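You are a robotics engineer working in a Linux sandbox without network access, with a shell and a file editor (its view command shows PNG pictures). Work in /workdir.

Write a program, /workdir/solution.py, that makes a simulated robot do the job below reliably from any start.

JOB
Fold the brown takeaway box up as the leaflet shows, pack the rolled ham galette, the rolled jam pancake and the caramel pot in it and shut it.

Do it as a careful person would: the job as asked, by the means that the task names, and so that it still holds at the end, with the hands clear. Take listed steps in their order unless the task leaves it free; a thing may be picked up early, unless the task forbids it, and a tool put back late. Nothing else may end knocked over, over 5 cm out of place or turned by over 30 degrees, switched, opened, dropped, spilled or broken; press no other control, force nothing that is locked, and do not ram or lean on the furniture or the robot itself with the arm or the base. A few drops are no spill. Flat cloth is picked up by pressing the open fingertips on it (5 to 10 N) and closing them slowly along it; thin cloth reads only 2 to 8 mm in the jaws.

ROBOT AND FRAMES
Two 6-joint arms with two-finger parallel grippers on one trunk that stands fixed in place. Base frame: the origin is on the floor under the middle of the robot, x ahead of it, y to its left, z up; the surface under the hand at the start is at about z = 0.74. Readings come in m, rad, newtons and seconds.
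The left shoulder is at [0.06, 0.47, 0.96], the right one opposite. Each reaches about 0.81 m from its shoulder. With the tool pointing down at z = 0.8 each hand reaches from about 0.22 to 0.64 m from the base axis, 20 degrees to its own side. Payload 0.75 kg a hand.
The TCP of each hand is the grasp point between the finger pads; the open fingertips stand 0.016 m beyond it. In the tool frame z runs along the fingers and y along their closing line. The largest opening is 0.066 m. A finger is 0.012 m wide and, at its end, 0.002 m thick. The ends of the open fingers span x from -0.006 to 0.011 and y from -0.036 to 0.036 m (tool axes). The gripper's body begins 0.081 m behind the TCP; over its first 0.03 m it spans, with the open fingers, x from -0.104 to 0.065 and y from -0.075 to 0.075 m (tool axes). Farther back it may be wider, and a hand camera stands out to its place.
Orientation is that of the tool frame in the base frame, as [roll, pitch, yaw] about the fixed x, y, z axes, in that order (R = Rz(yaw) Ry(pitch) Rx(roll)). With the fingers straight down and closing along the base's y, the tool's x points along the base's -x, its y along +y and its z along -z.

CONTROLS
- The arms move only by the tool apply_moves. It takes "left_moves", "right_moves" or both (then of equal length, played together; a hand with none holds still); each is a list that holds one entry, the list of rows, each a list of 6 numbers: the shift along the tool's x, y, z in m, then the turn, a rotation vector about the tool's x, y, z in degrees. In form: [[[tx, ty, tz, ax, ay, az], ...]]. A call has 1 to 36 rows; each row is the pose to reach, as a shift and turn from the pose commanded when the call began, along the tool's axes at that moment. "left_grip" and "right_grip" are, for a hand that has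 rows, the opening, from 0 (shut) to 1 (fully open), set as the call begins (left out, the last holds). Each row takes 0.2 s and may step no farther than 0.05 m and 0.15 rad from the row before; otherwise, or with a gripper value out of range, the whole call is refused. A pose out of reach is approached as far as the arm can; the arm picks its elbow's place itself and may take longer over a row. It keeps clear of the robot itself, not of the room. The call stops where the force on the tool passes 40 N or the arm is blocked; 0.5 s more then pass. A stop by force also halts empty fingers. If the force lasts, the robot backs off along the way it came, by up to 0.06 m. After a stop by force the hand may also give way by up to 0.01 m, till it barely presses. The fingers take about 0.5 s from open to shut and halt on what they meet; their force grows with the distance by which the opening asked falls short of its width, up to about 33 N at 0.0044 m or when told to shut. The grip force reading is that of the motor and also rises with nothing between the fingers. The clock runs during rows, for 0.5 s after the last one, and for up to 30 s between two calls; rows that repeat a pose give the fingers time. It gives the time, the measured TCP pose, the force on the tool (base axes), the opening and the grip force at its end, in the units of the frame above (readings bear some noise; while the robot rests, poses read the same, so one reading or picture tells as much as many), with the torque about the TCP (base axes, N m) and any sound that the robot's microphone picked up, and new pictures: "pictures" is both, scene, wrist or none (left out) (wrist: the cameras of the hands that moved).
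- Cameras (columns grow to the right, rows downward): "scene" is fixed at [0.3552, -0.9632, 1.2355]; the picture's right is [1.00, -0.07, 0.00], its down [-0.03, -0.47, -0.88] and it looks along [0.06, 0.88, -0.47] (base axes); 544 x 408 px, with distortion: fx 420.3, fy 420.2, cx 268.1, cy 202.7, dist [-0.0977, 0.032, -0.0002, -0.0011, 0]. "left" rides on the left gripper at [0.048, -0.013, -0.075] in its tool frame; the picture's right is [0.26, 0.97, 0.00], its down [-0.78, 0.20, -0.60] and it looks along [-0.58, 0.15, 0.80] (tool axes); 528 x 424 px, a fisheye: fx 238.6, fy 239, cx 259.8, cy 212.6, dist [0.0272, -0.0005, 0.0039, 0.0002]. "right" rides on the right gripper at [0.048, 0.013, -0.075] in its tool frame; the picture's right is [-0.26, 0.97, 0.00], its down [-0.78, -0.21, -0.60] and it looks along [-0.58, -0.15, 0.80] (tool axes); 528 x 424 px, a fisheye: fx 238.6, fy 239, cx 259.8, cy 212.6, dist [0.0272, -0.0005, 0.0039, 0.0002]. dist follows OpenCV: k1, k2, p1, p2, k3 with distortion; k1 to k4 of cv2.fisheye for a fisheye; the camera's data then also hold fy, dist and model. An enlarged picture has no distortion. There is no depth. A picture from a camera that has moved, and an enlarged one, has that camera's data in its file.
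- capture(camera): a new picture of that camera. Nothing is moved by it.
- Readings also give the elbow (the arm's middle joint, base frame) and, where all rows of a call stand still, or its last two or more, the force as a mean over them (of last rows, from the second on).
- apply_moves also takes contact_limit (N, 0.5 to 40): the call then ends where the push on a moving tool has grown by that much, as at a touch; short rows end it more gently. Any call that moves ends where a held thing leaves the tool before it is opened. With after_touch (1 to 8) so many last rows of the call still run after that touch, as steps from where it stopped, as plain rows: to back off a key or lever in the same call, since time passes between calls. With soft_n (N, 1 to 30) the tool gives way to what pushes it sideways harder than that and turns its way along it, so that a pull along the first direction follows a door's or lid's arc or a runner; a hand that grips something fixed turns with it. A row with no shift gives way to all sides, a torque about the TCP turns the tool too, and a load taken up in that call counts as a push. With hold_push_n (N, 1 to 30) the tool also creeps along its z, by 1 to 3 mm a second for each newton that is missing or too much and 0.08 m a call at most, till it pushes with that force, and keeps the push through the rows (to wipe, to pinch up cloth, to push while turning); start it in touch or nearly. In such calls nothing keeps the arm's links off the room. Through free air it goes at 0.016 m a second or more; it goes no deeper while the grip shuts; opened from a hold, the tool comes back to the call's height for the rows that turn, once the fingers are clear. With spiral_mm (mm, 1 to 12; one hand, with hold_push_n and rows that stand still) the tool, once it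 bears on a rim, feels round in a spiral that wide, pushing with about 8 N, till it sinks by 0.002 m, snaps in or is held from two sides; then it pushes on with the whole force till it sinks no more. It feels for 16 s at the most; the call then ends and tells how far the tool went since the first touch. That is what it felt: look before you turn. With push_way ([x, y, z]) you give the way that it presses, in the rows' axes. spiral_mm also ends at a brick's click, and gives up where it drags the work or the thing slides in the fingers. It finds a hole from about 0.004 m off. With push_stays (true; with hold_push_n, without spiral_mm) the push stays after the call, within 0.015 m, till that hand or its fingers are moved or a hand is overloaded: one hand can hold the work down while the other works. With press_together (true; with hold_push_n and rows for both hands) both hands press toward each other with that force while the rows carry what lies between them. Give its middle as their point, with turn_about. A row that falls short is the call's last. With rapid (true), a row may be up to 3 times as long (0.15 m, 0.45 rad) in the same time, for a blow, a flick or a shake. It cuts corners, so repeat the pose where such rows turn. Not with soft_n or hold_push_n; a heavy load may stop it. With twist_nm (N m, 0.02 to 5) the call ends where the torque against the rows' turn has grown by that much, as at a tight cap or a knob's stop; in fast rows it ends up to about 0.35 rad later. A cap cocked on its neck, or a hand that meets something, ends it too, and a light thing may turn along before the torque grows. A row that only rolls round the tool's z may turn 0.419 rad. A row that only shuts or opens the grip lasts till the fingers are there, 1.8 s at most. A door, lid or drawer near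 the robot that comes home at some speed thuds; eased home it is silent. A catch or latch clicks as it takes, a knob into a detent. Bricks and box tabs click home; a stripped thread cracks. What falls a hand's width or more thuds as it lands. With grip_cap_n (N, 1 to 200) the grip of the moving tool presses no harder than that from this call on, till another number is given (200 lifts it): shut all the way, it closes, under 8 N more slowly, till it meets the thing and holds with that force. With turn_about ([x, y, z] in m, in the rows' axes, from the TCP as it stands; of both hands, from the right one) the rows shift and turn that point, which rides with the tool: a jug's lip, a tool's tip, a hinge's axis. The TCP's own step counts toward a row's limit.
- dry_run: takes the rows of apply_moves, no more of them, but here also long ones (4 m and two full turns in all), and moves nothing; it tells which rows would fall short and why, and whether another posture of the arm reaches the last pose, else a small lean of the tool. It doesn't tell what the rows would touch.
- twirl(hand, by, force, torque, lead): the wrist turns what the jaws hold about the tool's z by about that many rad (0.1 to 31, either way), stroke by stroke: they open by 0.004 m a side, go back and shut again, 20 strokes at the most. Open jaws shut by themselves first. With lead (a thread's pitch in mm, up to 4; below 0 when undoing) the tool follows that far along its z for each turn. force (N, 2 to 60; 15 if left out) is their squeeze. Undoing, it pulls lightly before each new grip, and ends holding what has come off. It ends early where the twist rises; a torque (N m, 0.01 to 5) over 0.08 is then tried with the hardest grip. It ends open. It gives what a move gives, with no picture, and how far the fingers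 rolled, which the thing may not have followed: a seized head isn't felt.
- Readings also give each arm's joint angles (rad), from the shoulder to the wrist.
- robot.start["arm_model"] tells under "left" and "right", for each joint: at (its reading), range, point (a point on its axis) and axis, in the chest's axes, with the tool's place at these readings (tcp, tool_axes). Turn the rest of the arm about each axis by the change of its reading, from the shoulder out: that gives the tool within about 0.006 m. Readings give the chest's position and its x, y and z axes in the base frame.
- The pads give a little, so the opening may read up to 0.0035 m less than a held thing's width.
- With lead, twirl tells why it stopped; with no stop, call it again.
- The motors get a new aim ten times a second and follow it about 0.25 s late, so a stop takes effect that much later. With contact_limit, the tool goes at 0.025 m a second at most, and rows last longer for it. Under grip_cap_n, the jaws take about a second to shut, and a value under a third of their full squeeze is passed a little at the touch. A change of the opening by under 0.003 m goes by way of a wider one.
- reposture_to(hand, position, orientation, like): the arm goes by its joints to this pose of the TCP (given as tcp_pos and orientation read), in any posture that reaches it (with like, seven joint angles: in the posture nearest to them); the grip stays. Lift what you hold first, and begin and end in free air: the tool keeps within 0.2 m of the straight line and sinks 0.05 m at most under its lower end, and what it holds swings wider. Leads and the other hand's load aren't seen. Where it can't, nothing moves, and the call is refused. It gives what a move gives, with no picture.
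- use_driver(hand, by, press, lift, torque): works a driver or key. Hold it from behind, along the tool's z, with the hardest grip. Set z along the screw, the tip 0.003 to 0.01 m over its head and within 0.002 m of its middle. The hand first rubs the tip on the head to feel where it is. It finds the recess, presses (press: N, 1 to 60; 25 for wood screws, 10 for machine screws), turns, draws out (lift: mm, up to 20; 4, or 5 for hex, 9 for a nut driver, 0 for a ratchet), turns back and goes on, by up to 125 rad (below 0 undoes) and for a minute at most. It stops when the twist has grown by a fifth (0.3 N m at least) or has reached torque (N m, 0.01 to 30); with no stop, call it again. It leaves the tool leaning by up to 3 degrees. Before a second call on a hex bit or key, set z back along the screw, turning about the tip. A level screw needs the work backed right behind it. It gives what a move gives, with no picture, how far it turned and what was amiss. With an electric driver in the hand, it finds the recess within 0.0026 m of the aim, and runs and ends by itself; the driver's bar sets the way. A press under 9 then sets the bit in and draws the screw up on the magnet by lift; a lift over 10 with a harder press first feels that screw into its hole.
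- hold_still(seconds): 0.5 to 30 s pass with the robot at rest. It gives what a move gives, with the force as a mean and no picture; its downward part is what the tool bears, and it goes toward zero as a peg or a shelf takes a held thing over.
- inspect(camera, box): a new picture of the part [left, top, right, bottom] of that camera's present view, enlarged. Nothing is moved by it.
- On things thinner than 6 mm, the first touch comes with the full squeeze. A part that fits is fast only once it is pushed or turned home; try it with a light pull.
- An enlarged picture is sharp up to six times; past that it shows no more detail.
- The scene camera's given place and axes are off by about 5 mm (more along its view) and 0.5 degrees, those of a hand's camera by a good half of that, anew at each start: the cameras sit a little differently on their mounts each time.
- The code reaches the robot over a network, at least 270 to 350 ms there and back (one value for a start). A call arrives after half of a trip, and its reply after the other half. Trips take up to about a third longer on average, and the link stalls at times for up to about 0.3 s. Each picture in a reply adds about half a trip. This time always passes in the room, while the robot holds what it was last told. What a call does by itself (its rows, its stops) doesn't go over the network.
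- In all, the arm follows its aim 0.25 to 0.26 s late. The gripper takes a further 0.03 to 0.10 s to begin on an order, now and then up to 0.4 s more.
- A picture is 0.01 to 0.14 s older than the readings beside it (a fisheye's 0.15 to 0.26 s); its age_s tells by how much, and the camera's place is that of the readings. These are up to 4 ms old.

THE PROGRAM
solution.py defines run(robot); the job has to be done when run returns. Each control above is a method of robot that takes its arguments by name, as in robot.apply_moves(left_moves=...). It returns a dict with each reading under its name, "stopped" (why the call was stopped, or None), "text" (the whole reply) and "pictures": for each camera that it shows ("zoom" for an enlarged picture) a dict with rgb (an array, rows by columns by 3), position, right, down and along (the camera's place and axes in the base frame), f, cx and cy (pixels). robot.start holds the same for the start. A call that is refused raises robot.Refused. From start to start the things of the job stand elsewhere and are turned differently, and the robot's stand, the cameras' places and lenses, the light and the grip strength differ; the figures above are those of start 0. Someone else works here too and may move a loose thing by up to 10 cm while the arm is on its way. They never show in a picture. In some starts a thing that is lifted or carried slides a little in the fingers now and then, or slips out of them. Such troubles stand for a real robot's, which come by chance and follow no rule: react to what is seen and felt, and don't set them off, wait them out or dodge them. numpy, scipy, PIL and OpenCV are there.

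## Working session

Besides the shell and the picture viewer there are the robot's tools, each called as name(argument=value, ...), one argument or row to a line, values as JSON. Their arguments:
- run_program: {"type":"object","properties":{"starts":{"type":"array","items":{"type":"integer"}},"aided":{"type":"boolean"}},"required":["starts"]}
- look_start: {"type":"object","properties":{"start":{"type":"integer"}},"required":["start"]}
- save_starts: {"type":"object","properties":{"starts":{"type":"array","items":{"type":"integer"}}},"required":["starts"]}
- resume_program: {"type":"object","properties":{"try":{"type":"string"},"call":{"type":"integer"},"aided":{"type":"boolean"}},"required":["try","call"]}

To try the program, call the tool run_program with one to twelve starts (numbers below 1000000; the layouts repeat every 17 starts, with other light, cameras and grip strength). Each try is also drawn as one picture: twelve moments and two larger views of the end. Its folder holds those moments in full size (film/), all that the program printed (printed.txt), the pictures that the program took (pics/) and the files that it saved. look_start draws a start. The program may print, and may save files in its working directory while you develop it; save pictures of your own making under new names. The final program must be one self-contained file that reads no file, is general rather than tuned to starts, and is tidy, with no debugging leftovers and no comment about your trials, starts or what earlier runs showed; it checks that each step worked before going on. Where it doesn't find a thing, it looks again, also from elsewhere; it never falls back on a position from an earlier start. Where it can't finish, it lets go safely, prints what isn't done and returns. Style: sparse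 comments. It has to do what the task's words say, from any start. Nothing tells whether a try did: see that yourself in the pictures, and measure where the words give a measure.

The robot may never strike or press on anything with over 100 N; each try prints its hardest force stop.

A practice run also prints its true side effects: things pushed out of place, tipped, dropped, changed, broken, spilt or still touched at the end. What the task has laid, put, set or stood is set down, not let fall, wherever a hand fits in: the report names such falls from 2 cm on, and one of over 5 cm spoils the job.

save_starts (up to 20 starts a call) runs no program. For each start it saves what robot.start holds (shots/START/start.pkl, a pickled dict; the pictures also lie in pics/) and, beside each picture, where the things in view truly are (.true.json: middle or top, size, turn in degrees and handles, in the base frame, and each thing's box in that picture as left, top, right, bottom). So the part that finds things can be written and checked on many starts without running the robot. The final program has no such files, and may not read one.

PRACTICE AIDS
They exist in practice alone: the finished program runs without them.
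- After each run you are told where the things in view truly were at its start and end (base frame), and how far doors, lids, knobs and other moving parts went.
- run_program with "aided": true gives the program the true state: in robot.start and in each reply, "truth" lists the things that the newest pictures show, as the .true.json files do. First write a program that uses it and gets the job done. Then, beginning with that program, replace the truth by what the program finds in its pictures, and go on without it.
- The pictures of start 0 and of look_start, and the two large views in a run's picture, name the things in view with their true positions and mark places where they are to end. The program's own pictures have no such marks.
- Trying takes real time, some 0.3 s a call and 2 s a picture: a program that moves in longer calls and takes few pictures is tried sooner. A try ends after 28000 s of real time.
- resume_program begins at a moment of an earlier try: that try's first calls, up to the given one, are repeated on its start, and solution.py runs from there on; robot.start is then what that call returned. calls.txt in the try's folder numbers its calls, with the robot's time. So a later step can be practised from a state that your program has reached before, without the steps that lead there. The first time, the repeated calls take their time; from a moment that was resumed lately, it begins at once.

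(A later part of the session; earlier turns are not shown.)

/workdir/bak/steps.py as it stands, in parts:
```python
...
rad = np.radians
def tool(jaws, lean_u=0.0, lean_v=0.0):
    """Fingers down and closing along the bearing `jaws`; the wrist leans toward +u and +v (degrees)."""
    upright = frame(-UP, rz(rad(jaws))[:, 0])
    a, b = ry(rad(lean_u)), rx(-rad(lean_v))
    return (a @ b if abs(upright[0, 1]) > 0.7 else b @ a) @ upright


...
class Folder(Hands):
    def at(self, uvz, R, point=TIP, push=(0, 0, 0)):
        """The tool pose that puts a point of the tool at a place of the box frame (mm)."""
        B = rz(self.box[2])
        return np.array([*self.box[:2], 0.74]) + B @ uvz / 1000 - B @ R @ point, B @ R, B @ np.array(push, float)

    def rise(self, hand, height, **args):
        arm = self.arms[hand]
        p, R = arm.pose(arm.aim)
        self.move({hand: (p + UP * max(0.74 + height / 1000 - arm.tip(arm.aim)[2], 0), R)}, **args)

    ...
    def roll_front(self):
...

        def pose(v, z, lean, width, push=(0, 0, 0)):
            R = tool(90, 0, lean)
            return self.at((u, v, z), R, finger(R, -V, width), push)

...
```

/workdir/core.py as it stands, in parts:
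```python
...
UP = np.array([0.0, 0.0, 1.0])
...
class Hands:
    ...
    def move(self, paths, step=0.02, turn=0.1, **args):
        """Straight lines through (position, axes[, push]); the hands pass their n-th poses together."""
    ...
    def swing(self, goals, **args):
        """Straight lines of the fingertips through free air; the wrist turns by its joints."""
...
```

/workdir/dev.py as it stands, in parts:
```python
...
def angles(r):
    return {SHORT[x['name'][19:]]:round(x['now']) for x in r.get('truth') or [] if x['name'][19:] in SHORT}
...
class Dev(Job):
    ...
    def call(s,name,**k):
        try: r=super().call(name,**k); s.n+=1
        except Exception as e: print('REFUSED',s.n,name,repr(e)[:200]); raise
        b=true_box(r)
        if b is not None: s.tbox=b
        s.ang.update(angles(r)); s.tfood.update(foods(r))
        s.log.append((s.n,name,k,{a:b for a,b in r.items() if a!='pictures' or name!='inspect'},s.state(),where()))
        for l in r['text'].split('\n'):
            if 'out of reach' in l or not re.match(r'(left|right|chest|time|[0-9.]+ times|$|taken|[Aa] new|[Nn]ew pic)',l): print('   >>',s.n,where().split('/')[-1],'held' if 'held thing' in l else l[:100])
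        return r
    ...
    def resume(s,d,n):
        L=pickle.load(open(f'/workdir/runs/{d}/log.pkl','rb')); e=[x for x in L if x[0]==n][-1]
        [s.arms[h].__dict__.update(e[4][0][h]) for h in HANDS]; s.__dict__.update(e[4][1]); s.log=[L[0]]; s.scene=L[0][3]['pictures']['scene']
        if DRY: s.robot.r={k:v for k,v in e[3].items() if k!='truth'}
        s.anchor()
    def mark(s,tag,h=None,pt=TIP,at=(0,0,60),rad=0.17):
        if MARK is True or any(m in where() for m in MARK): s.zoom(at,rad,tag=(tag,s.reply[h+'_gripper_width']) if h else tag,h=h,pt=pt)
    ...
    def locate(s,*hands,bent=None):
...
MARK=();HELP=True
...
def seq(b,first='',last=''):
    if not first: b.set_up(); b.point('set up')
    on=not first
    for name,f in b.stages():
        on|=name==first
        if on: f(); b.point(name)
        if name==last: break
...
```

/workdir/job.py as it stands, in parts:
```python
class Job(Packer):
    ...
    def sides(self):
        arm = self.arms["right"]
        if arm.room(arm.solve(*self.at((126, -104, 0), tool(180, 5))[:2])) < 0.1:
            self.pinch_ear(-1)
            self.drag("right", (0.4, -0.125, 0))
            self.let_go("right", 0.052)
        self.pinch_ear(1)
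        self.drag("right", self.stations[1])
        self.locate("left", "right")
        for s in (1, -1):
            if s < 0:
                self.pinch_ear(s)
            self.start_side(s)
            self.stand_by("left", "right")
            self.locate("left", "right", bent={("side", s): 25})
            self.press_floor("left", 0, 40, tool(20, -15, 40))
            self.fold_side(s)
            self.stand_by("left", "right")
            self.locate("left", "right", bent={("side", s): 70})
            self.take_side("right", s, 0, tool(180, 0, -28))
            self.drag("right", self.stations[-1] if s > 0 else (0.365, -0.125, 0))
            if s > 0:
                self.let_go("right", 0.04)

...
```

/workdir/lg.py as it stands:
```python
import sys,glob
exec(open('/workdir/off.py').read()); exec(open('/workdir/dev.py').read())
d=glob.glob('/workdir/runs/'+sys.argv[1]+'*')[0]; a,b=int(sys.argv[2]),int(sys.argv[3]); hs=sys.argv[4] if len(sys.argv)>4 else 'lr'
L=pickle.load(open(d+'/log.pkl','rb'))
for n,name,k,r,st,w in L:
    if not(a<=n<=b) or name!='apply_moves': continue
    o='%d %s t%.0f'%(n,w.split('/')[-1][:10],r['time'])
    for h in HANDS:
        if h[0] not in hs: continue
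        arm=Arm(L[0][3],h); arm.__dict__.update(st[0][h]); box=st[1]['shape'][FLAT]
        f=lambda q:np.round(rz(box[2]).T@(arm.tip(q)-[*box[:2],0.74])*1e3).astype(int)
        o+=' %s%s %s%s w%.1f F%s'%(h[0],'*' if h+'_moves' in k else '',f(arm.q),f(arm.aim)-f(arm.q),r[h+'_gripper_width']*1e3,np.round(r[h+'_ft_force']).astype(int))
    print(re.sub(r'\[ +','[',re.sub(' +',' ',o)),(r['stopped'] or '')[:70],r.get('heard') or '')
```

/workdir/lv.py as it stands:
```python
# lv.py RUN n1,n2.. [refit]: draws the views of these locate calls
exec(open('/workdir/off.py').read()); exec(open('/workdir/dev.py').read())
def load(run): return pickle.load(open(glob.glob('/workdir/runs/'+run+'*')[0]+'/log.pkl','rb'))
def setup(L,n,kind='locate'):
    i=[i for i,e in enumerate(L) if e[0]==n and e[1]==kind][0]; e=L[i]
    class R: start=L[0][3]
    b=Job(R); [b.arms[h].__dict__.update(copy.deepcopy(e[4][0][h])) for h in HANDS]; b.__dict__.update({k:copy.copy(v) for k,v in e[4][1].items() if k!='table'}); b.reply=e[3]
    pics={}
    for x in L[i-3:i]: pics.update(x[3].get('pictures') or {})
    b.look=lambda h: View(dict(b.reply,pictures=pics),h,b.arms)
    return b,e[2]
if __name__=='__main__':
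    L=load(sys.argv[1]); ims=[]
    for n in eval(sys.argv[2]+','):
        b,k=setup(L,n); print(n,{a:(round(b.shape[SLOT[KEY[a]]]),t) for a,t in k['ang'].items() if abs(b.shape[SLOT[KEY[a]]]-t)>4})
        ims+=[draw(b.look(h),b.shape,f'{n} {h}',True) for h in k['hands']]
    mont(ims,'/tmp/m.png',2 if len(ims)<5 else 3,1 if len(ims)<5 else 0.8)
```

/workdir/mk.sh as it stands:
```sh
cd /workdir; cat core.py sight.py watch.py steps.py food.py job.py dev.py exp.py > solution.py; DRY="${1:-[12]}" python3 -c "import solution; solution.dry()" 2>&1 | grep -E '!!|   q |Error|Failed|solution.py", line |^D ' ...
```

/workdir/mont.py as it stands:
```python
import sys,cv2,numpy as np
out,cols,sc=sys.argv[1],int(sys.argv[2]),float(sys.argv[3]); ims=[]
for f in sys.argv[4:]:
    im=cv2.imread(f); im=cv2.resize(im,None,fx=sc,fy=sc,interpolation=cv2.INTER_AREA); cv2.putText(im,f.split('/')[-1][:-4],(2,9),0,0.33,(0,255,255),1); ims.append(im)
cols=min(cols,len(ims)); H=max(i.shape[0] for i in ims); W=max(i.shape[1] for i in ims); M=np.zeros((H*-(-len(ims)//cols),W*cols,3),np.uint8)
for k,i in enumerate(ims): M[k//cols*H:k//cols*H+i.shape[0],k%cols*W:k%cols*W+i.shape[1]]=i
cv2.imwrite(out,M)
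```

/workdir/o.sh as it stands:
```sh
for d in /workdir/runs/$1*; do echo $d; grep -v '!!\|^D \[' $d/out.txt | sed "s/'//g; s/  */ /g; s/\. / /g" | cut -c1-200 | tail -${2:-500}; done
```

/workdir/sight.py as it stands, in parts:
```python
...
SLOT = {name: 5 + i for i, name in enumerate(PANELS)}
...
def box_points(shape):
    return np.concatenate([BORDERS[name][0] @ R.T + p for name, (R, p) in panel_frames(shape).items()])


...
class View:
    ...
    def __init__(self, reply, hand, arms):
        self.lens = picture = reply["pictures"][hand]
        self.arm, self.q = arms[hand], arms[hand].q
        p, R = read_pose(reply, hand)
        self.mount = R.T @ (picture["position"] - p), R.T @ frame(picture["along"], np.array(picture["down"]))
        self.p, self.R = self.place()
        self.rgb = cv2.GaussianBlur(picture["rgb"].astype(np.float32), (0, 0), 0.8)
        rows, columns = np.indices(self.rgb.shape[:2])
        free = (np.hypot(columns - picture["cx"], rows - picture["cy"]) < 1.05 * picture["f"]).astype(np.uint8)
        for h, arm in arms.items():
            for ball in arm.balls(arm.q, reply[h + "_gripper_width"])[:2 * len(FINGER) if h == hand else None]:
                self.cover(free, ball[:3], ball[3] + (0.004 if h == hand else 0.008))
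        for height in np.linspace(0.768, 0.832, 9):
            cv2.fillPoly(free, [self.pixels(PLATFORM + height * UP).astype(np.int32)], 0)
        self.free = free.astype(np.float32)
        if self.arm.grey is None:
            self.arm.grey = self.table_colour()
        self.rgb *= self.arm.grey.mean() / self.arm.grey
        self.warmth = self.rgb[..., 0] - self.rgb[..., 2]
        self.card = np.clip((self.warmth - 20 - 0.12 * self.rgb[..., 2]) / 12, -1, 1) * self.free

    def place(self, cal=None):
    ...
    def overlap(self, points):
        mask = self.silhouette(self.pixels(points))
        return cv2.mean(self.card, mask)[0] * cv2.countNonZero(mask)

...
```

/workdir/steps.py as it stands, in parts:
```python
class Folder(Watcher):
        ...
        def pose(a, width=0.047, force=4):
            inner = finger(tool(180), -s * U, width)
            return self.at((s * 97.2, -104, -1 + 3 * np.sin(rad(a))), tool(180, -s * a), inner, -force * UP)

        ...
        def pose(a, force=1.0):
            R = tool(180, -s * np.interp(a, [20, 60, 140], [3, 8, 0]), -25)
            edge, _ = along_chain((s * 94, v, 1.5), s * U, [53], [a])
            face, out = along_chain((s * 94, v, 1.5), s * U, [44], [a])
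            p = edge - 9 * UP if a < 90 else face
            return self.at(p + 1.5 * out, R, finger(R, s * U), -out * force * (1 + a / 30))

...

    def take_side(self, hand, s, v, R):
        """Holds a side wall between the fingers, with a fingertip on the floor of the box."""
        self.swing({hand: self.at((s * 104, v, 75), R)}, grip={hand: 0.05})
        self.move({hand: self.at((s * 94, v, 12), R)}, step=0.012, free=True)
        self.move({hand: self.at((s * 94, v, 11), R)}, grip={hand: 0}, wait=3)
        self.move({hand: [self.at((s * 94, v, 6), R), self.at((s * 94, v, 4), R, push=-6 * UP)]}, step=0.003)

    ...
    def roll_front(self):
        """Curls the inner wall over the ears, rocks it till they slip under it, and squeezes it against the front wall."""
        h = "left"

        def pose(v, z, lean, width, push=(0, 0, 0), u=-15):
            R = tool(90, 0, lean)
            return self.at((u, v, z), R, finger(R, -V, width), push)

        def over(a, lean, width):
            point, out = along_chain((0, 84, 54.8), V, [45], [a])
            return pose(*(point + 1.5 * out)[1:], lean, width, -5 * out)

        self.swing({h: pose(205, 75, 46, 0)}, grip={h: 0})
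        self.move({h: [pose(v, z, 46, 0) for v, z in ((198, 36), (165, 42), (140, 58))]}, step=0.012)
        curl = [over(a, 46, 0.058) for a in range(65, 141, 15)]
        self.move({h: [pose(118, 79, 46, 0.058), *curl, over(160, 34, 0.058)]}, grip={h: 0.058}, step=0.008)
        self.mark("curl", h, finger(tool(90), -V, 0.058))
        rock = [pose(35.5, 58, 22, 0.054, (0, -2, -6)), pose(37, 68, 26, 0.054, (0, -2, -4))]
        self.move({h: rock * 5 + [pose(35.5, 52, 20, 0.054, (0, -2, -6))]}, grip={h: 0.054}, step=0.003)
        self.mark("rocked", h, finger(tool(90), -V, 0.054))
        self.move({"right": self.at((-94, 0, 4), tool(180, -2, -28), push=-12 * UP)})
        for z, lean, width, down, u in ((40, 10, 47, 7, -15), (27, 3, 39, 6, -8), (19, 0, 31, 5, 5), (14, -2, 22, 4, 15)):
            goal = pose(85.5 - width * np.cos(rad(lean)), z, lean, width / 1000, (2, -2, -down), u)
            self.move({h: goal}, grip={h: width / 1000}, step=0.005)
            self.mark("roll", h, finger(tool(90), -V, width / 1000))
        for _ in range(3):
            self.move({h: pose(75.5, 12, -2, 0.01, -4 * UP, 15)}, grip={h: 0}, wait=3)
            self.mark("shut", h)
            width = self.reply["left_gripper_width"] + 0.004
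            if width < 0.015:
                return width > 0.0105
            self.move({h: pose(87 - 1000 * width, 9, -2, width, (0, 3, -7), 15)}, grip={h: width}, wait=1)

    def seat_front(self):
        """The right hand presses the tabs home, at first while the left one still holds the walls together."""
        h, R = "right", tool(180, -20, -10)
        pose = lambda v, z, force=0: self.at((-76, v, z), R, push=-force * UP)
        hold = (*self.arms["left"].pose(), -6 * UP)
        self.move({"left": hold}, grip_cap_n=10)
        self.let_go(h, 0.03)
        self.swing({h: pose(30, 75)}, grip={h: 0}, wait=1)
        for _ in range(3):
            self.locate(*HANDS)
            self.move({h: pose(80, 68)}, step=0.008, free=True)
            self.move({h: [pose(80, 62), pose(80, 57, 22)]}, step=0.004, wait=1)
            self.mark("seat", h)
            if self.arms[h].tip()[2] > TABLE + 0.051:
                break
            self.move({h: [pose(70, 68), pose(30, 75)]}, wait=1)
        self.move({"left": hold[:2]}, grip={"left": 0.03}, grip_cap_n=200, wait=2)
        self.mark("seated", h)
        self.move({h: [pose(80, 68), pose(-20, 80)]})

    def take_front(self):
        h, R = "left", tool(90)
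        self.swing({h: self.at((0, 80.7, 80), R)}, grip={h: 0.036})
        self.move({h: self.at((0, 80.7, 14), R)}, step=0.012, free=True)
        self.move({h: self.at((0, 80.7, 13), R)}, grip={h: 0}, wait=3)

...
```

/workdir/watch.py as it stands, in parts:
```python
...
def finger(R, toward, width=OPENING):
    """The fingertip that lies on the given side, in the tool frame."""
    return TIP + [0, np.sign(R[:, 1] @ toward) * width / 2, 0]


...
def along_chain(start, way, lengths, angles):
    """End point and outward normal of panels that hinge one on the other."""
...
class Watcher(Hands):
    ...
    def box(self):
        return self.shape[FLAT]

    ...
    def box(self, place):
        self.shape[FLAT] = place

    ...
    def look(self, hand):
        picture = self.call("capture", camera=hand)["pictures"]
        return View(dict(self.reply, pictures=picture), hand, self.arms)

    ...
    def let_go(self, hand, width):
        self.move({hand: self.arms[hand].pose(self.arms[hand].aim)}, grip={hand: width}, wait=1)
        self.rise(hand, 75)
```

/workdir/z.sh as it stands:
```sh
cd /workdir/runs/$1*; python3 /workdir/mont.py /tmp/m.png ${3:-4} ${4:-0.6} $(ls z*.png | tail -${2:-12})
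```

View /tmp/m.png

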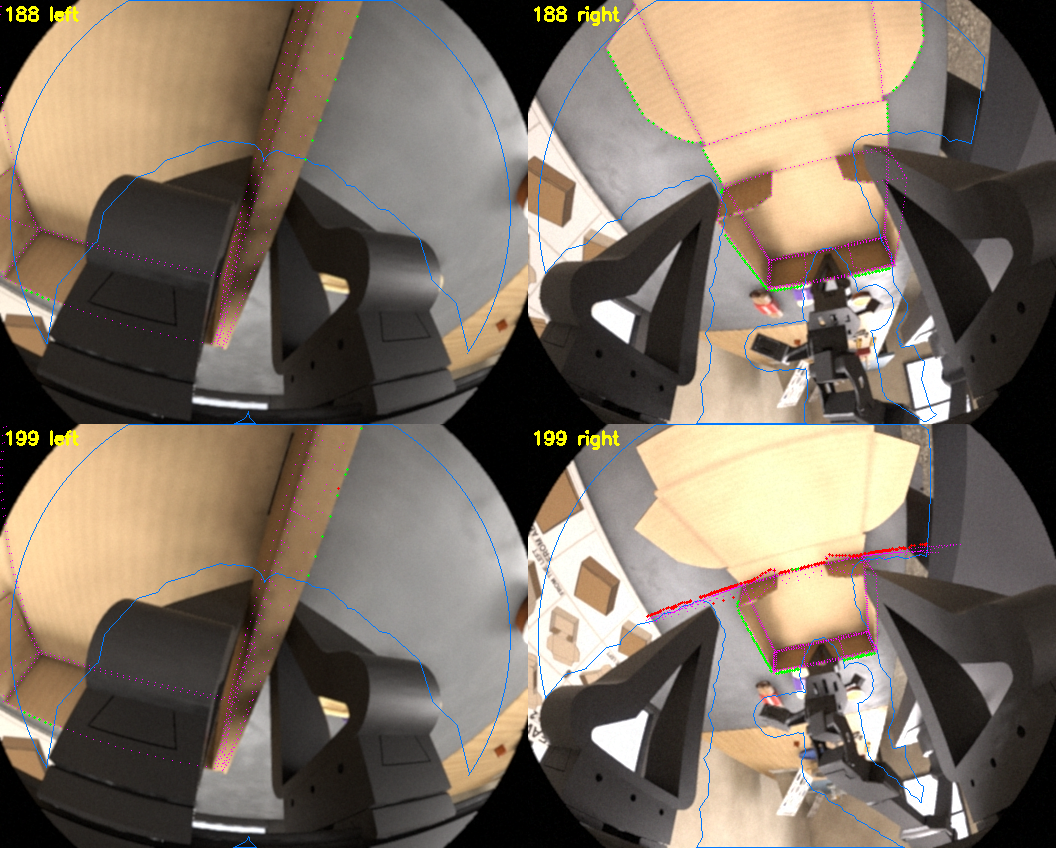

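```bash
cd /workdir && cat > t.py <<'EOF'
__name__='x'; exec(open('lv.py').read())
L=load('061'); b,k=setup(L,199); v=b.look('right')
print(b.arms['right'].grey,b.arms['left'].grey,[(v.lens['rgb'][y,x],v.rgb[y,x].round(),v.card[y,x]) for x,y in((240,60),(280,190),(100,130),(280,230))])
print([(e[0],{a:x for a,x in angles(e[3]).items() if a in 'BL'}) for e in L if 190<e[0]<219 and e[3].get('truth') and e[1]=='capture'])
s=k['before'].copy()
for B in range(10,70,5):
    s[SLOT['back']]=B; print(B,round(v.overlap(box_points(s))),end='; ')
EOF
python3 t.py
```

```text
[134.6822 125.0365 118.6214] [135.3588 133.2193 130.9647] [(array([255, 255, 210], dtype=uint8), array([239., 257., 221.], dtype=float32), -1.0), (array([255, 238, 182], dtype=uint8), array([238., 239., 195.], dtype=float32), 0.019761244), (array([173, 167, 166], dtype=uint8), array([160., 166., 175.], dtype=float32), -1.0), (array([120,  80,  45], dtype=uint8), array([114.,  83.,  50.], dtype=float32), 0.0)]
[(198, {'L': 2}), (199, {'L': 2}), (202, {'L': 2}), (203, {'L': 2})]
10 -10569; 15 -10697; 20 -10857; 25 -11013; 30 -11021; 35 -11436; 40 -13506; 45 -13539; 50 -9716; 55 -2417; 60 6512; 65 5638; 
```

```bash
cd /workdir && python3 - <<'EOF'
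s=open('sight.py').read()
s=s.replace('''        self.warmth = self.rgb[..., 0] - self.rgb[..., 2]
        self.card = np.clip((self.warmth - 20 - 0.12 * self.rgb[..., 2]) / 12, -1, 1) * self.free
''','''        red, green, blue = np.moveaxis(self.rgb, -1, 0)
        burnt = picture["rgb"] > 248
        red[:] = np.maximum(red, burnt[..., 0] * (2 * green - blue))
        self.warmth = red - blue
        self.card = np.clip((self.warmth - 20 - 0.12 * blue) / 12, burnt[..., 1] - 1.0, 1).astype(np.float32) * self.free
''')
open('sight.py','w').write(s)
s=open('steps.py').read()
s=s.replace('''        self.mark("seated", h)
        self.move({h: [pose(80, 68), pose(-20, 80)]})
''','''        self.mark("seated", h)
        self.rise("left", 70)
        top = lambda z, force=0: self.at((15, 78.5, z), tool(90), push=-force * UP)
        self.move({"left": top(68)}, grip={"left": 0}, free=True, wait=2)
        self.move({"left": [top(60), top(56, 14)]}, step=0.004, wait=1)
        self.mark("both", "left")
        self.move({h: [pose(80, 68), pose(-20, 80)], "left": top(68)})
''')
open('steps.py','w').write(s)
EOF
cat > t.py <<'EOF'
__name__='x'; exec(open('lv.py').read())
L=load('061')
for n in (199,203):
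    b,k=setup(L,n); 
    if n==199: b.shape=k['before'].copy()
    else: b.shape=np.r_[k['before'][:6],last[6:]]
    f=b.locate(*k['hands'],bent=k['bent']); last=b.shape; print(f.share,f.hit.sum(),(b.box-k['tbox'])*[1e3,1e3,57.3],b.shape[6:].round())
EOF
python3 t.py
cat > exp.py <<'EOF'
HELP=False;MARK=('seat_front','fold_wing','fold_tuck','shut')
def go(b): b.resume('061_start12',135); seq(b,'inner wall')
EOF
sh mk.sh
```

```text
0.8967136150234741 191 [-0.5217  1.6257  0.4965] [93. 90. 90. 31.  1. -0. 90. -0. 90. 84. 88.  0. 87. 84.]
0.9154228855721394 184 [-0.8116  1.5308  0.3576] [92. 90. 90. 30.  1. -0. 90. -1. 90. 84. 90.  0. 87. 84.]
D start 12
  !! 155 inner_wall/seat_front {'arms': -6}
  !! 156 inner_wall/seat_front {'arms': -5}
  !! 157 inner_wall/seat_front {'arms': -3}
  !! 158 inner_wall/seat_front {'arms': 1}
D carry galette [518. 211. 270.] -> [416. -36. 450.] lean 24 off -2 cpu 1
D carry pancake [426. 164.  84.] -> [314. -36.  90.] lean 7 off 0 cpu 1
D carry pot [309. 271.   0.] -> [365. -30. 105.] lean 7 off 0 cpu 1
D time 778
```

```bash
cd /workdir && python3 - <<'EOF'
s=open('steps.py').read()
s=s.replace('''        self.rise("left", 70)
        top = lambda z, force=0: self.at((15, 78.5, z), tool(90), push=-force * UP)
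''','''        top = lambda z, force=0: self.at((45, 78.5, z), tool(90), push=-force * UP)
        self.move({"left": [top(40), top(72)]})
''')
open('steps.py','w').write(s)
EOF
sh mk.sh
```

```text
D start 12
D carry galette [518. 211. 270.] -> [416. -36. 450.] lean 24 off -2 cpu 1
D carry pancake [426. 164.  84.] -> [314. -36.  90.] lean 7 off 0 cpu 1
D carry pot [309. 271.   0.] -> [365. -30. 105.] lean 7 off 0 cpu 1
D time 779
```

resume_program(
  try="061_start12",
  call=135,
  aided=true,
)

```text
start 12: the program ran to its end; ended at 373 s after 12 calls; force stops 1, the hardest at 40 N; side effects: crepe box front is still touched; crepe box inner is still touched; crepe box right side is still touched; picture: runs/062_start12/film.png
truly, at the start (base frame, m): brown takeaway box middle [0.4, -0.122, 0.741], turned 179.0 degrees; rolled ham galette middle [0.539, 0.119, 0.752], turned 26.0 degrees; brown takeaway box inside top [0.4, -0.124, 0.743], turned 179.0 degrees; rolled jam pancake middle [0.425, 0.163, 0.752], turned -98.0 degrees; caramel pot middle [0.336, 0.225, 0.749], turned 149.0 degrees; brown takeaway box inner wall middle [0.402, 0.048, 0.741], turned to -0.0 degrees (shut 90.0, open 0.0); brown takeaway box wall top middle [0.402, 0.019, 0.741], turned to -0.0 degrees (shut 90.0, open 0.0); brown takeaway box front wall middle [0.401, -0.011, 0.741], turned to -0.0 degrees (shut 90.0, open 0.0); brown takeaway box right front ear middle [0.281, -0.01, 0.741], turned to -0.0 degrees (shut 90.0, open 0.0); brown takeaway box right side middle [0.279, -0.12, 0.741], turned to 0.0 degrees (shut 90.0, open 0.0); brown takeaway box left front ear middle [0.522, -0.014, 0.741], turned to -0.0 degrees (shut 90.0, open 0.0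); brown takeaway box right back ear middle [0.278, -0.23, 0.741], turned to 0.0 degrees (shut 90.0, open 0.0); brown takeaway box back wall middle [0.398, -0.233, 0.741], turned to -0.0 degrees (shut 90.0, open 0.0); brown takeaway box right lid wing middle [0.287, -0.34, 0.741], turned to 0.0 degrees (shut 90.0, open 0.0); brown takeaway box left side middle [0.52, -0.124, 0.741], turned to 0.0 degrees (shut 90.0, open 0.0); brown takeaway box lid middle [0.397, -0.338, 0.741], turned to 0.0 degrees (shut 90.0, open 0.0)
truly, at the end (base frame, m): brown takeaway box middle [0.371, -0.074, 0.741], turned 177.0 degrees; rolled ham galette middle [0.52, 0.212, 0.752], turned 90.0 degrees; brown takeaway box inside top [0.371, -0.076, 0.743], turned 177.0 degrees; rolled jam pancake middle [0.425, 0.163, 0.752], turned -98.0 degrees; caramel pot middle [0.311, 0.272, 0.749], turned 148.0 degrees; brown takeaway box right side middle [0.276, -0.069, 0.768], turned to 87.2 degrees (shut 90.0, open 0.0); brown takeaway box wall top middle [0.376, 0.008, 0.797], turned to 55.5 degrees (shut 90.0, open 0.0); brown takeaway box inner wall middle [0.375, -0.018, 0.787], turned to 61.9 degrees (shut 90.0, open 0.0); brown takeaway box front wall middle [0.376, 0.01, 0.768], turned to 88.3 degrees (shut 90.0, open 0.0); brown takeaway box right front ear middle [0.31, 0.01, 0.769], turned to 89.4 degrees (shut 90.0, open 0.0); brown takeaway box left front ear middle [0.443, 0.002, 0.771], turned to 91.2 degrees (shut 90.0, open 0.0); brown takeaway box right back ear middle [0.27, -0.179, 0.768], turned to -0.0 degrees (shut 90.0, open 0.0); brown takeaway box left side middle [0.468, -0.08, 0.768], turned to 84.9 degrees (shut 90.0, open 0.0); brown takeaway box back wall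 middle [0.365, -0.185, 0.742], turned to 0.1 degrees (shut 90.0, open 0.0); brown takeaway box left back ear middle [0.462, -0.19, 0.768], turned to -0.9 degrees (shut 90.0, open 0.0); brown takeaway box right lid wing middle [0.25, -0.288, 0.742], turned to 0.3 degrees (shut 90.0, open 0.0)
truly, parts that move: brown takeaway box inner wall turns from 90 (shut) to 0 (open) degrees: -0 at the start, -0 to 63.6 on the way, 61.9 at the end; brown takeaway box wall top turns from 90 (shut) to 0 (open) degrees: -0 at the start, -0 to 67.5 on the way, 55.5 at the end; brown takeaway box front wall turns from 90 (shut) to 0 (open) degrees: -0 at the start, -0 to 91.3 on the way, 88.3 at the end; brown takeaway box right front ear turns from 90 (shut) to 0 (open) degrees: -0 at the start, -0 to 148.7 on the way, 89.4 at the end; brown takeaway box right side turns from 90 (shut) to 0 (open) degrees: 0 at the start, 0 to 133.6 on the way, 87.2 at the end; brown takeaway box left front ear turns from 90 (shut) to 0 (open) degrees: -0 at the start, -2.1 to 128.1 on the way, 91.2 at the end; brown takeaway box right back ear turns from 90 (shut) to 0 (open) degrees: 0 at the start, -1.6 to 1.3 on the way, -0 at the end; brown takeaway box back wall turns from 90 (shut) to 0 (open) degrees: -0 at the start, -0.3 to 0.4 on the way, 0.1 at the end
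```

```bash
cd /workdir && sh o.sh 062
```

```text
/workdir/runs/062_start12
 >> 145 roll_front stops so far: 1, the hardest at 40 N
 >> 145 roll_front stopped in row 4 (left hand): the force on the tool passed its limit at 40 N (the readings are from 
 >> 146 roll_front stops so far: 1, the hardest at 40 N
 >> 147 roll_front stops so far: 1, the hardest at 40 N
EXC 147 Stopped(stopped in row 4 (left hand): the force on the tool passed its limit at 40 N (the readings are from after the stop); the commanded pose is now the measured one) [seq:if on: f(); b.poin
```

```bash
cd /workdir && sed -i "s/(left|right|chest|time|/(left|right|chest|time|stops so far|/" dev.py; python3 lg.py 062 136 147; python3 lg.py 061 136 152 l
```

```text
138 roll_front t349 l* [-14 206 76][-1 -1 -1] w0.0 F[9 -4 -7] r [-93 1 11][-4 -2 -7] w1.9 F[-5 -10 24]  
139 roll_front t352 l* [-14 142 57][-1 -2 1] w0.0 F[-1 2 -8] r [-93 1 11][-4 -2 -7] w1.9 F[-4 -8 24]  
140 roll_front t356 l* [-12 67 56][-3 -1 -1] w58.1 F[-6 8 7] r [-92 2 11][-5 -3 -7] w1.9 F[-5 -8 23]  
141 roll_front t364 l* [-11 63 45][-4 -2 -2] w54.0 F[-8 12 12] r [-92 2 11][-5 -3 -7] w1.9 F[-4 -8 23]  
142 roll_front t366 l [-11 63 44][-4 -2 -1] w54.0 F[-6 10 10] r* [-92 2 11][-2 -2 -7] w2.2 F[3 4 12]  
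143 roll_front t367 l* [-11 61 44][-4 1 -8] w47.5 F[-10 13 18] r [-92 2 11][-2 -2 -7] w1.9 F[2 3 12]  
144 roll_front t369 l* [-8 61 43][0 5 -17] w42.7 F[-13 19 25] r [-91 1 11][-3 -1 -7] w1.9 F[3 2 11]  
145 roll_front t370 l* [-5 60 41][10 10 -22] w52.9 F[10 -13 1] r [-89 0 11][-5 0 -7] w1.9 F[-2 -1 1] stopped in row 4 (left hand): the force on the tool passed its limit a 
136 roll_front t347 l* [-14 205 75][-1 0 0] w0.0 F[9 -4 -6]  
137 roll_front t350 l* [-14 141 58][-1 -1 0] w0.0 F[0 2 -7]  
138 roll_front t354 l* [-13 67 56][-2 -1 -1] w58.1 F[-7 7 8]  
140 roll_front t363 l* [-11 63 45][-4 -2 -2] w54.0 F[-7 13 11]  
142 roll_front t365 l [-11 63 44][-4 -2 -1] w54.0 F[-6 10 10]  
143 roll_front t366 l* [-11 62 43][-4 0 -7] w47.5 F[-10 14 16]  
145 roll_front t368 l* [-9 65 32][1 1 -6] w39.7 F[-7 8 6]  
147 roll_front t370 l* [-1 68 15][6 2 4] w31.3 F[-12 15 5]  
149 roll_front t372 l* [7 71 11][8 4 3] w22.1 F[-11 12 5]  
151 roll_front t374 l* [8 76 11][7 4 1] w8.4 F[11 -17 -4]  
```

```bash
cd /workdir && cat > exp.py <<'EOF'
HELP=False;MARK=True
def go(b):
    b.resume('061_start12',135); self=b; h='left'
    def pose(v, z, lean, width, push=(0, 0, 0), u=-15):
        R = tool(90, 0, lean)
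        return self.at((u, v, z), R, finger(R, -V, width), push)
    def over(a, lean, width):
        point, out = along_chain((0, 84, 54.8), V, [45], [a])
        return pose(*(point + 1.5 * out)[1:], lean, width, -5 * out)
    def mk(t):
        b.shown={k:v for k,v in b.ang.items() if k not in('I','T','F','EFp','Sp')}; b.mark(t,h,finger(tool(90), -V, 0.054))
    self.swing({h: pose(205, 75, 46, 0)}, grip={h: 0})
    self.move({h: [pose(v, z, 46, 0) for v, z in ((198, 36), (165, 42), (140, 58))]}, step=0.012)
    curl = [over(a, 46, 0.058) for a in range(65, 141, 15)]
    self.move({h: [pose(118, 79, 46, 0.058), *curl]}, grip={h: 0.058}, step=0.008); mk('140')
    self.move({h:over(160, 34, 0.058)},step=0.008); mk('160')
    for z,lean,w in ((66,26,10),(62,24,10),(58,22,10),(54,20,5),(58,22,10),(61,24,10),(64,25,10),(68,26,10),(73,30,5),(62,24,10)):
        self.move({h:pose(36,z,lean,0.054,(0,-2,-5.5))},grip={h:0.054},step=0.002,wait=w); mk(z)
EOF
sh mk.sh
```

```text
D start 12
D time 390
```

resume_program(
  try="061_start12",
  call=135,
  aided=true,
)

```text
start 12: the program ran to its end; ended at 395 s after 28 calls; force stops 0; side effects: crepe box inner is still touched; crepe box right side is still touched; picture: runs/063_start12/film.png
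truly, at the start (base frame, m): brown takeaway box middle [0.4, -0.122, 0.741], turned 179.0 degrees; rolled ham galette middle [0.539, 0.119, 0.752], turned 26.0 degrees; brown takeaway box inside top [0.4, -0.124, 0.743], turned 179.0 degrees; rolled jam pancake middle [0.425, 0.163, 0.752], turned -98.0 degrees; caramel pot middle [0.336, 0.225, 0.749], turned 149.0 degrees; brown takeaway box inner wall middle [0.402, 0.048, 0.741], turned to -0.0 degrees (shut 90.0, open 0.0); brown takeaway box wall top middle [0.402, 0.019, 0.741], turned to -0.0 degrees (shut 90.0, open 0.0); brown takeaway box front wall middle [0.401, -0.011, 0.741], turned to -0.0 degrees (shut 90.0, open 0.0); brown takeaway box right front ear middle [0.281, -0.01, 0.741], turned to -0.0 degrees (shut 90.0, open 0.0); brown takeaway box right side middle [0.279, -0.12, 0.741], turned to 0.0 degrees (shut 90.0, open 0.0); brown takeaway box left front ear middle [0.522, -0.014, 0.741], turned to -0.0 degrees (shut 90.0, open 0.0); brown takeaway box right back ear middle [0.278, -0.23, 0.741], turned to 0.0 degrees (shut 90.0, open 0.0); brown takeaway box back wall middle [0.398, -0.233, 0.741], turned to -0.0 degrees (shut 90.0, open 0.0); brown takeaway box right lid wing middle [0.287, -0.34, 0.741], turned to 0.0 degrees (shut 90.0, open 0.0); brown takeaway box left side middle [0.52, -0.124, 0.741], turned to 0.0 degrees (shut 90.0, open 0.0); brown takeaway box lid middle [0.397, -0.338, 0.741], turned to 0.0 degrees (shut 90.0, open 0.0)
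truly, at the end (base frame, m): brown takeaway box middle [0.369, -0.069, 0.741], turned 179.0 degrees; rolled ham galette middle [0.52, 0.212, 0.752], turned 90.0 degrees; brown takeaway box inside top [0.369, -0.07, 0.743], turned 179.0 degrees; rolled jam pancake middle [0.425, 0.163, 0.752], turned -98.0 degrees; caramel pot middle [0.311, 0.272, 0.749], turned 148.0 degrees; brown takeaway box right side middle [0.276, -0.066, 0.768], turned to 92.0 degrees (shut 90.0, open 0.0); brown takeaway box wall top middle [0.37, 0.012, 0.796], turned to 65.1 degrees (shut 90.0, open 0.0); brown takeaway box inner wall middle [0.37, -0.017, 0.799], turned to 19.8 degrees (shut 90.0, open 0.0); brown takeaway box front wall middle [0.371, 0.015, 0.768], turned to 90.5 degrees (shut 90.0, open 0.0); brown takeaway box right front ear middle [0.307, 0.013, 0.767], turned to 90.2 degrees (shut 90.0, open 0.0); brown takeaway box left front ear middle [0.444, -0.006, 0.772], turned to 124.1 degrees (shut 90.0, open 0.0); brown takeaway box right back ear middle [0.273, -0.176, 0.768], turned to -0.0 degrees (shut 90.0, open 0.0); brown takeaway box left side middle [0.467, -0.071, 0.768], turned to 80.7 degrees (shut 90.0, open 0.0); brown takeaway box back wall middle [0.366, -0.179, 0.741], turned to 0.1 degrees (shut 90.0, open 0.0); brown takeaway box left back ear middle [0.465, -0.181, 0.768], turned to -0.9 degrees (shut 90.0, open 0.0); brown takeaway box right lid wing middle [0.254, -0.286, 0.742], turned to 0.3 degrees (shut 90.0, open 0.0)
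truly, parts that move: brown takeaway box inner wall turns from 90 (shut) to 0 (open) degrees: -0 at the start, -0 to 21.8 on the way, 19.8 at the end; brown takeaway box wall top turns from 90 (shut) to 0 (open) degrees: -0 at the start, -0 to 67.4 on the way, 65.1 at the end; brown takeaway box front wall turns from 90 (shut) to 0 (open) degrees: -0 at the start, -0 to 90.5 on the way, 90.5 at the end; brown takeaway box right front ear turns from 90 (shut) to 0 (open) degrees: -0 at the start, -0 to 90.2 on the way, 90.2 at the end; brown takeaway box right side turns from 90 (shut) to 0 (open) degrees: 0 at the start, 0 to 92 on the way, 92 at the end; brown takeaway box left front ear turns from 90 (shut) to 0 (open) degrees: -0 at the start, -0 to 138.5 on the way, 124.1 at the end; brown takeaway box right back ear turns from 90 (shut) to 0 (open) degrees: 0 at the start, 0 to 0 on the way, -0 at the end; brown takeaway box back wall turns from 90 (shut) to 0 (open) degrees: -0 at the start, -0 to 0.1 on the way, 0.1 at the end
```

```bash
cd /workdir && sh o.sh 063 | sed 's/box \[[^]]*\]//'; sh z.sh 063 12 4 0.6
```

```text
/workdir/runs/063_start12
#141 (140, 0.0578) I14 T36 F90 EFp106 Sp62  [-12.8 51.2 84 ] [-6.2, 8.8, 6.2]
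#143 (160, 0.0581) I14 T55 F90 EFp118 Sp68  [-13 42.4 70.7] [-6.6, 7.3, 7.5]
#145 (66, 0.0537) I14 T66 F90 EFp129 Sp74  [-12.8 38.7 63.7] [-7.6, 12.3, 9.8]
#147 (62, 0.0537) I16 T67 F90 EFp132 Sp76  [-12.6 38.1 61.5] [-7.7, 12.6, 10.2]
#149 (58, 0.0537) I18 T67 F90 EFp134 Sp78  [-12.4 38 59.8] [-5.5, 10.9, 12.7]
#151 (54, 0.0537) I22 T67 F90 EFp138 Sp81  [-12.3 37.5 57.5] [-6.7, 13.5, 14.3]
#153 (58, 0.054) I21 T67 F90 EFp136 Sp81  [-11.9 37.3 58.2] [9.8, -9.1, -0.5]
#155 (61, 0.0543) I19 T67 F90 EFp133 Sp80  [-11.9 37.6 59.6] [9.3, -10.1, -0.6]
#157 (64, 0.054) I17 T67 F90 EFp129 Sp79  [-13.2 38.1 61.1] [7.2, -7.4, -1.7]
#159 (68, 0.054) I17 T64 F90 EFp123 Sp77  [-14.2 38.7 63.5] [6.3, -5.6, -1.9]
#161 (73, 0.054) I16 T60 F90 EFp118 Sp76  [-15.1 38.6 67.4] [9.7, -8.9, -3.6]
#163 (62, 0.054) I20 T65 F90 EFp124 Sp80  [-15.4 36.5 60.4] [-7.1, 9.6, 9.0]
```

View /tmp/m.png

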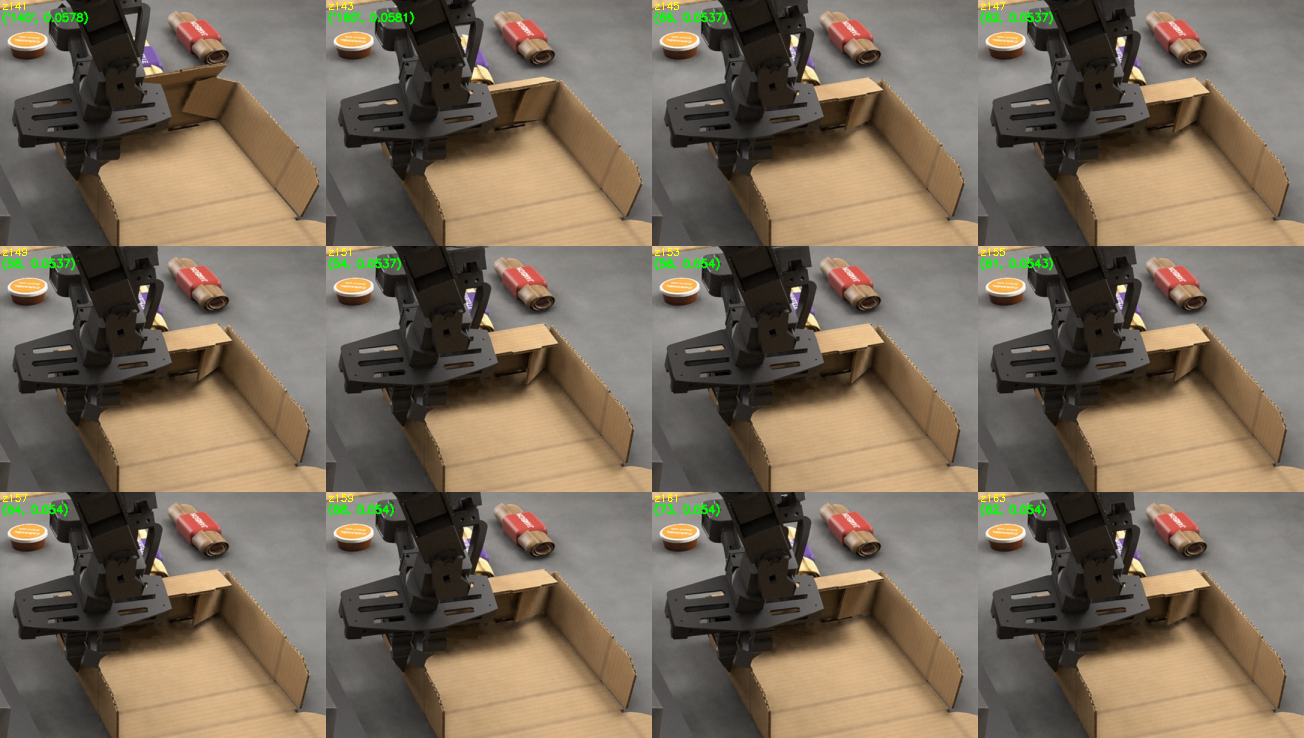

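```bash
cd /workdir && python3 - <<'EOF'
s=open('steps.py').read()
a=s.index("        self.mark(\"curl\""); b=s.index("        for z, lean, width, down, u in")
s=s[:a]+'''        self.move({h: pose(36, 59, 23, 0.054, (0, -1, -6))}, grip={h: 0.054}, step=0.004)
        self.mark("curl", h, finger(tool(90), -V, 0.054))
        self.let_go("right", 0.04)
        self.mark("alone", h, finger(tool(90), -V, 0.054))
        self.take_side(1, -20)
        self.move({"right": self.at((94, -20, 4), tool(180, -4, -28), push=-10 * UP)}, wait=3)
        self.mark("changed", h, finger(tool(90), -V, 0.054))
        self.move({"right": self.at((94, -20, 4), tool(180, 2, -28), push=-12 * UP)})
'''+s[b:]
s=s.replace('''    def take_side(self, hand, s, v, R):
        """Holds a side wall between the fingers, with a fingertip on the floor of the box."""
''','''    def take_side(self, s, v=0):
        hand, R = "right", tool(180, 0, -28)
''')
s=s.replace("Curls the inner wall over the ears, rocks it till they slip under it, and squeezes it against the front wall.","Rolls the inner wall over the ears; an ear stays under it only while the right hand holds its side upright.")
open('steps.py','w').write(s)
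s=open('job.py').read()
s=s.replace('self.take_side("right", s, 0, tool(180, 0, -28))','self.take_side(s)')
open('job.py','w').write(s)
EOF
cat > exp.py <<'EOF'
HELP=False;MARK=('roll_front','seat_front','fold_wing','fold_tuck','shut')
def go(b): b.resume('061_start12',135); seq(b,'inner wall')
EOF
sh mk.sh
```

```text
D start 12
  !! 158 inner_wall/seat_front {'arms': -47}
D carry galette [518. 211. 270.] -> [416. -36. 450.] lean 24 off -2 cpu 1
D carry pancake [426. 164.  84.] -> [314. -36.  90.] lean 7 off 0 cpu 1
D carry pot [309. 271.   0.] -> [365. -30. 105.] lean 7 off 0 cpu 1
D time 787
```

resume_program(
  try="061_start12",
  call=135,
  aided=true,
)

```text
start 12: the program ran to its end; ended at 401 s after 38 calls; force stops 0; side effects: crepe box front is still touched; crepe box inner is still touched; picture: runs/064_start12/film.png
truly, at the start (base frame, m): brown takeaway box middle [0.4, -0.122, 0.741], turned 179.0 degrees; rolled ham galette middle [0.539, 0.119, 0.752], turned 26.0 degrees; brown takeaway box inside top [0.4, -0.124, 0.743], turned 179.0 degrees; rolled jam pancake middle [0.425, 0.163, 0.752], turned -98.0 degrees; caramel pot middle [0.336, 0.225, 0.749], turned 149.0 degrees; brown takeaway box inner wall middle [0.402, 0.048, 0.741], turned to -0.0 degrees (shut 90.0, open 0.0); brown takeaway box wall top middle [0.402, 0.019, 0.741], turned to -0.0 degrees (shut 90.0, open 0.0); brown takeaway box front wall middle [0.401, -0.011, 0.741], turned to -0.0 degrees (shut 90.0, open 0.0); brown takeaway box right front ear middle [0.281, -0.01, 0.741], turned to -0.0 degrees (shut 90.0, open 0.0); brown takeaway box right side middle [0.279, -0.12, 0.741], turned to 0.0 degrees (shut 90.0, open 0.0);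 brown takeaway box left front ear middle [0.522, -0.014, 0.741], turned to -0.0 degrees (shut 90.0, open 0.0); brown takeaway box right back ear middle [0.278, -0.23, 0.741], turned to 0.0 degrees (shut 90.0, open 0.0); brown takeaway box back wall middle [0.398, -0.233, 0.741], turned to -0.0 degrees (shut 90.0, open 0.0); brown takeaway box right lid wing middle [0.287, -0.34, 0.741], turned to 0.0 degrees (shut 90.0, open 0.0); brown takeaway box left side middle [0.52, -0.124, 0.741], turned to 0.0 degrees (shut 90.0, open 0.0); brown takeaway box lid middle [0.397, -0.338, 0.741], turned to 0.0 degrees (shut 90.0, open 0.0)
truly, at the end (base frame, m): brown takeaway box middle [0.37, -0.072, 0.742], turned 179.0 degrees; rolled ham galette middle [0.52, 0.212, 0.752], turned 90.0 degrees; brown takeaway box inside top [0.37, -0.074, 0.743], turned 179.0 degrees; rolled jam pancake middle [0.425, 0.163, 0.752], turned -98.0 degrees; caramel pot middle [0.311, 0.272, 0.749], turned 148.0 degrees; brown takeaway box inner wall middle [0.371, 0.006, 0.771], turned to 109.2 degrees (shut 90.0, open 0.0); brown takeaway box front wall middle [0.371, 0.012, 0.769], turned to 90.3 degrees (shut 90.0, open 0.0); brown takeaway box wall top middle [0.371, 0.008, 0.796], turned to 71.0 degrees (shut 90.0, open 0.0); brown takeaway box left front ear middle [0.437, 0.008, 0.769], turned to 89.8 degrees (shut 90.0, open 0.0); brown takeaway box right front ear middle [0.306, 0.01, 0.769], turned to 89.8 degrees (shut 90.0, open 0.0); brown takeaway box left side middle [0.465, -0.073, 0.768], turned to 88.4 degrees (shut 90.0, open 0.0); brown takeaway box left back ear middle [0.464, -0.183, 0.768], turned to -0.9 degrees (shut 90.0, open 0.0); brown takeaway box right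 side middle [0.275, -0.071, 0.768], turned to 88.4 degrees (shut 90.0, open 0.0); brown takeaway box back wall middle [0.369, -0.183, 0.741], turned to 0.1 degrees (shut 90.0, open 0.0); brown takeaway box right back ear middle [0.274, -0.181, 0.768], turned to -0.0 degrees (shut 90.0, open 0.0); brown takeaway box lid middle [0.367, -0.288, 0.741], turned to -0.0 degrees (shut 90.0, open 0.0)
truly, parts that move: brown takeaway box inner wall turns from 90 (shut) to 0 (open) degrees: -0 at the start, -0 to 109.7 on the way, 109.2 at the end; brown takeaway box wall top turns from 90 (shut) to 0 (open) degrees: -0 at the start, -0 to 97.1 on the way, 71 at the end; brown takeaway box front wall turns from 90 (shut) to 0 (open) degrees: -0 at the start, -0 to 90.7 on the way, 90.3 at the end; brown takeaway box right front ear turns from 90 (shut) to 0 (open) degrees: -0 at the start, -0 to 92.4 on the way, 89.8 at the end; brown takeaway box right side turns from 90 (shut) to 0 (open) degrees: 0 at the start, 0 to 92 on the way, 88.4 at the end; brown takeaway box left front ear turns from 90 (shut) to 0 (open) degrees: -0 at the start, -0 to 135 on the way, 89.8 at the end; brown takeaway box right back ear turns from 90 (shut) to 0 (open) degrees: 0 at the start, 0 to 0 on the way, -0 at the end; brown takeaway box back wall turns from 90 (shut) to 0 (open) degrees: -0 at the start, -0 to 0.2 on the way, 0.1 at the end
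```

```bash
cd /workdir && sh o.sh 064
```

```text
/workdir/runs/064_start12
#142 (curl, 0.0537) I18 T65 F91 EFp130 Sp77 box [367.8 -69 -1.1] [-12.8 38.2 61.4] [-9.9, 15.1, 14.8]
#145 (alone, 0.054) EFn92 EFp133 box [368.2 -70 -1.1] [-12.6 38.2 59.7] [-4.9, 9.2, 11.4]
#151 (changed, 0.0543) T76 Sn89 EFp90 Sp92 box [368 -69 -0.6] [-13.2 37.2 53.8] [-0.7, 1.6, 5.7]
#154 (roll, 0.0473) I25 T92 Sp89 box [368 -69 -0.6] [-13.5 39.3 36.4] [-6.9, 10.1, 6.1]
 >> 155 roll_front held
 >> 156 roll_front held
 >> 157 roll_front held
#161 (roll, 0.0392) I38 T97 box [369.8 -70.8 -0.3] [-13.6 45.6 24 ] [-9.4, 11.3, 6.1]
#163 (roll, 0.0305) I55 box [371 -72 0.] [-2.2 53.9 14.4] [-6.4, 4.9, 3.8]
#165 (roll, 0.0243) I63 box [372 -72.4 0.2] [-1.1 61 12.9] [-17.6, 19.6, 9.4]
#167 (shut, 0.0086) I110 T70 box [373.2 -72.6 -0.3] [-0.2 79.8 14.4] [-3.2, 0.7, 0.3]
 >> 171 seat_front right hand out of reach, approached as far as the arm can: row 7 (row 7: the arm would meet the othe
EXC 173 Stopped(a pose was out of reach) [seq:if on: f(); b.point(name), inner_wall:self.seat_front(), seat_front:self.swing({h: pose(30, 75)}, grip={h: 0}, wait=1), swing:return self.play(rows, free=
```

```bash
cd /workdir && python3 - <<'EOF'
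s=open('steps.py').read()
s=s.replace('''        def pose(v, z, lean, width, push=(0, 0, 0), u=-15):
            R = tool(90, 0, lean)
            return self.at((u, v, z), R, finger(R, -V, width), push)''','''        def pose(v, z, lean, width, push=(0, 0, 0)):
            R = tool(90, 0, lean)
            return self.at((8, v, z), R, finger(R, -V, width), push)''')
s=s.replace('''        for z, lean, width, down, u in ((40, 10, 47, 7, -15), (27, 3, 39, 6, -8), (19, 0, 31, 5, 5), (14, -2, 22, 4, 15)):
            goal = pose(85.5 - width * np.cos(rad(lean)), z, lean, width / 1000, (2, -2, -down), u)''','''        for z, lean, width, down in ((41, 10, 47, 6), (28, 3, 39, 5), (20, 0, 31, 4), (14, -2, 22, 4)):
            goal = pose(85.5 - width * np.cos(rad(lean)), z, lean, width / 1000, (0, -1, -down))''')
s=s.replace("-4 * UP, 15)","-4 * UP)").replace("(0, 3, -7), 15)","(0, 3, -7))")
s=s.replace('''        self.let_go(h, 0.03)
        self.swing({h: pose(30, 75)}, grip={h: 0}, wait=1)
''','''        self.let_go(h, 0.03)
        self.swing({h: pose(-30, 80)}, grip={h: 0})
        self.move({h: pose(30, 75)}, wait=1)
''')
open('steps.py','w').write(s)
EOF
sh mk.sh
```

```text
D start 12
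  !! 158 inner_wall/seat_front {'arms': -23}
  !! 160 inner_wall/seat_front {'arms': 11}
  !! 161 inner_wall/seat_front {'arms': 10}
  !! 162 inner_wall/seat_front {'arms': 10}
D carry galette [518. 211. 270.] -> [416. -36. 450.] lean 24 off -2 cpu 1
D carry pancake [426. 164.  84.] -> [314. -36.  90.] lean 7 off 0 cpu 1
D carry pot [309. 271.   0.] -> [365. -30. 105.] lean 7 off 0 cpu 1
D time 788
```

```bash
cd /workdir && python3 - <<'EOF'
s=open('steps.py').read()
s=s.replace('''        self.swing({h: pose(-30, 80)}, grip={h: 0})
        self.move({h: pose(30, 75)}, wait=1)
''','''        self.move({h: [self.at((60, -75, 80), tool(180, 0, -28)), pose(-70, 80), pose(30, 75)]}, grip={h: 0}, wait=1)
''')
open('steps.py','w').write(s)
EOF
sh mk.sh
```

```text
D start 12
  !! 159 inner_wall/seat_front {'arms': 11}
  !! 160 inner_wall/seat_front {'arms': 10}
  !! 161 inner_wall/seat_front {'arms': 10}
D carry galette [518. 211. 270.] -> [416. -36. 450.] lean 24 off -2 cpu 1
D carry pancake [426. 164.  84.] -> [314. -36.  90.] lean 7 off 0 cpu 1
D carry pot [309. 271.   0.] -> [365. -30. 105.] lean 7 off 0 cpu 1
D time 784
```

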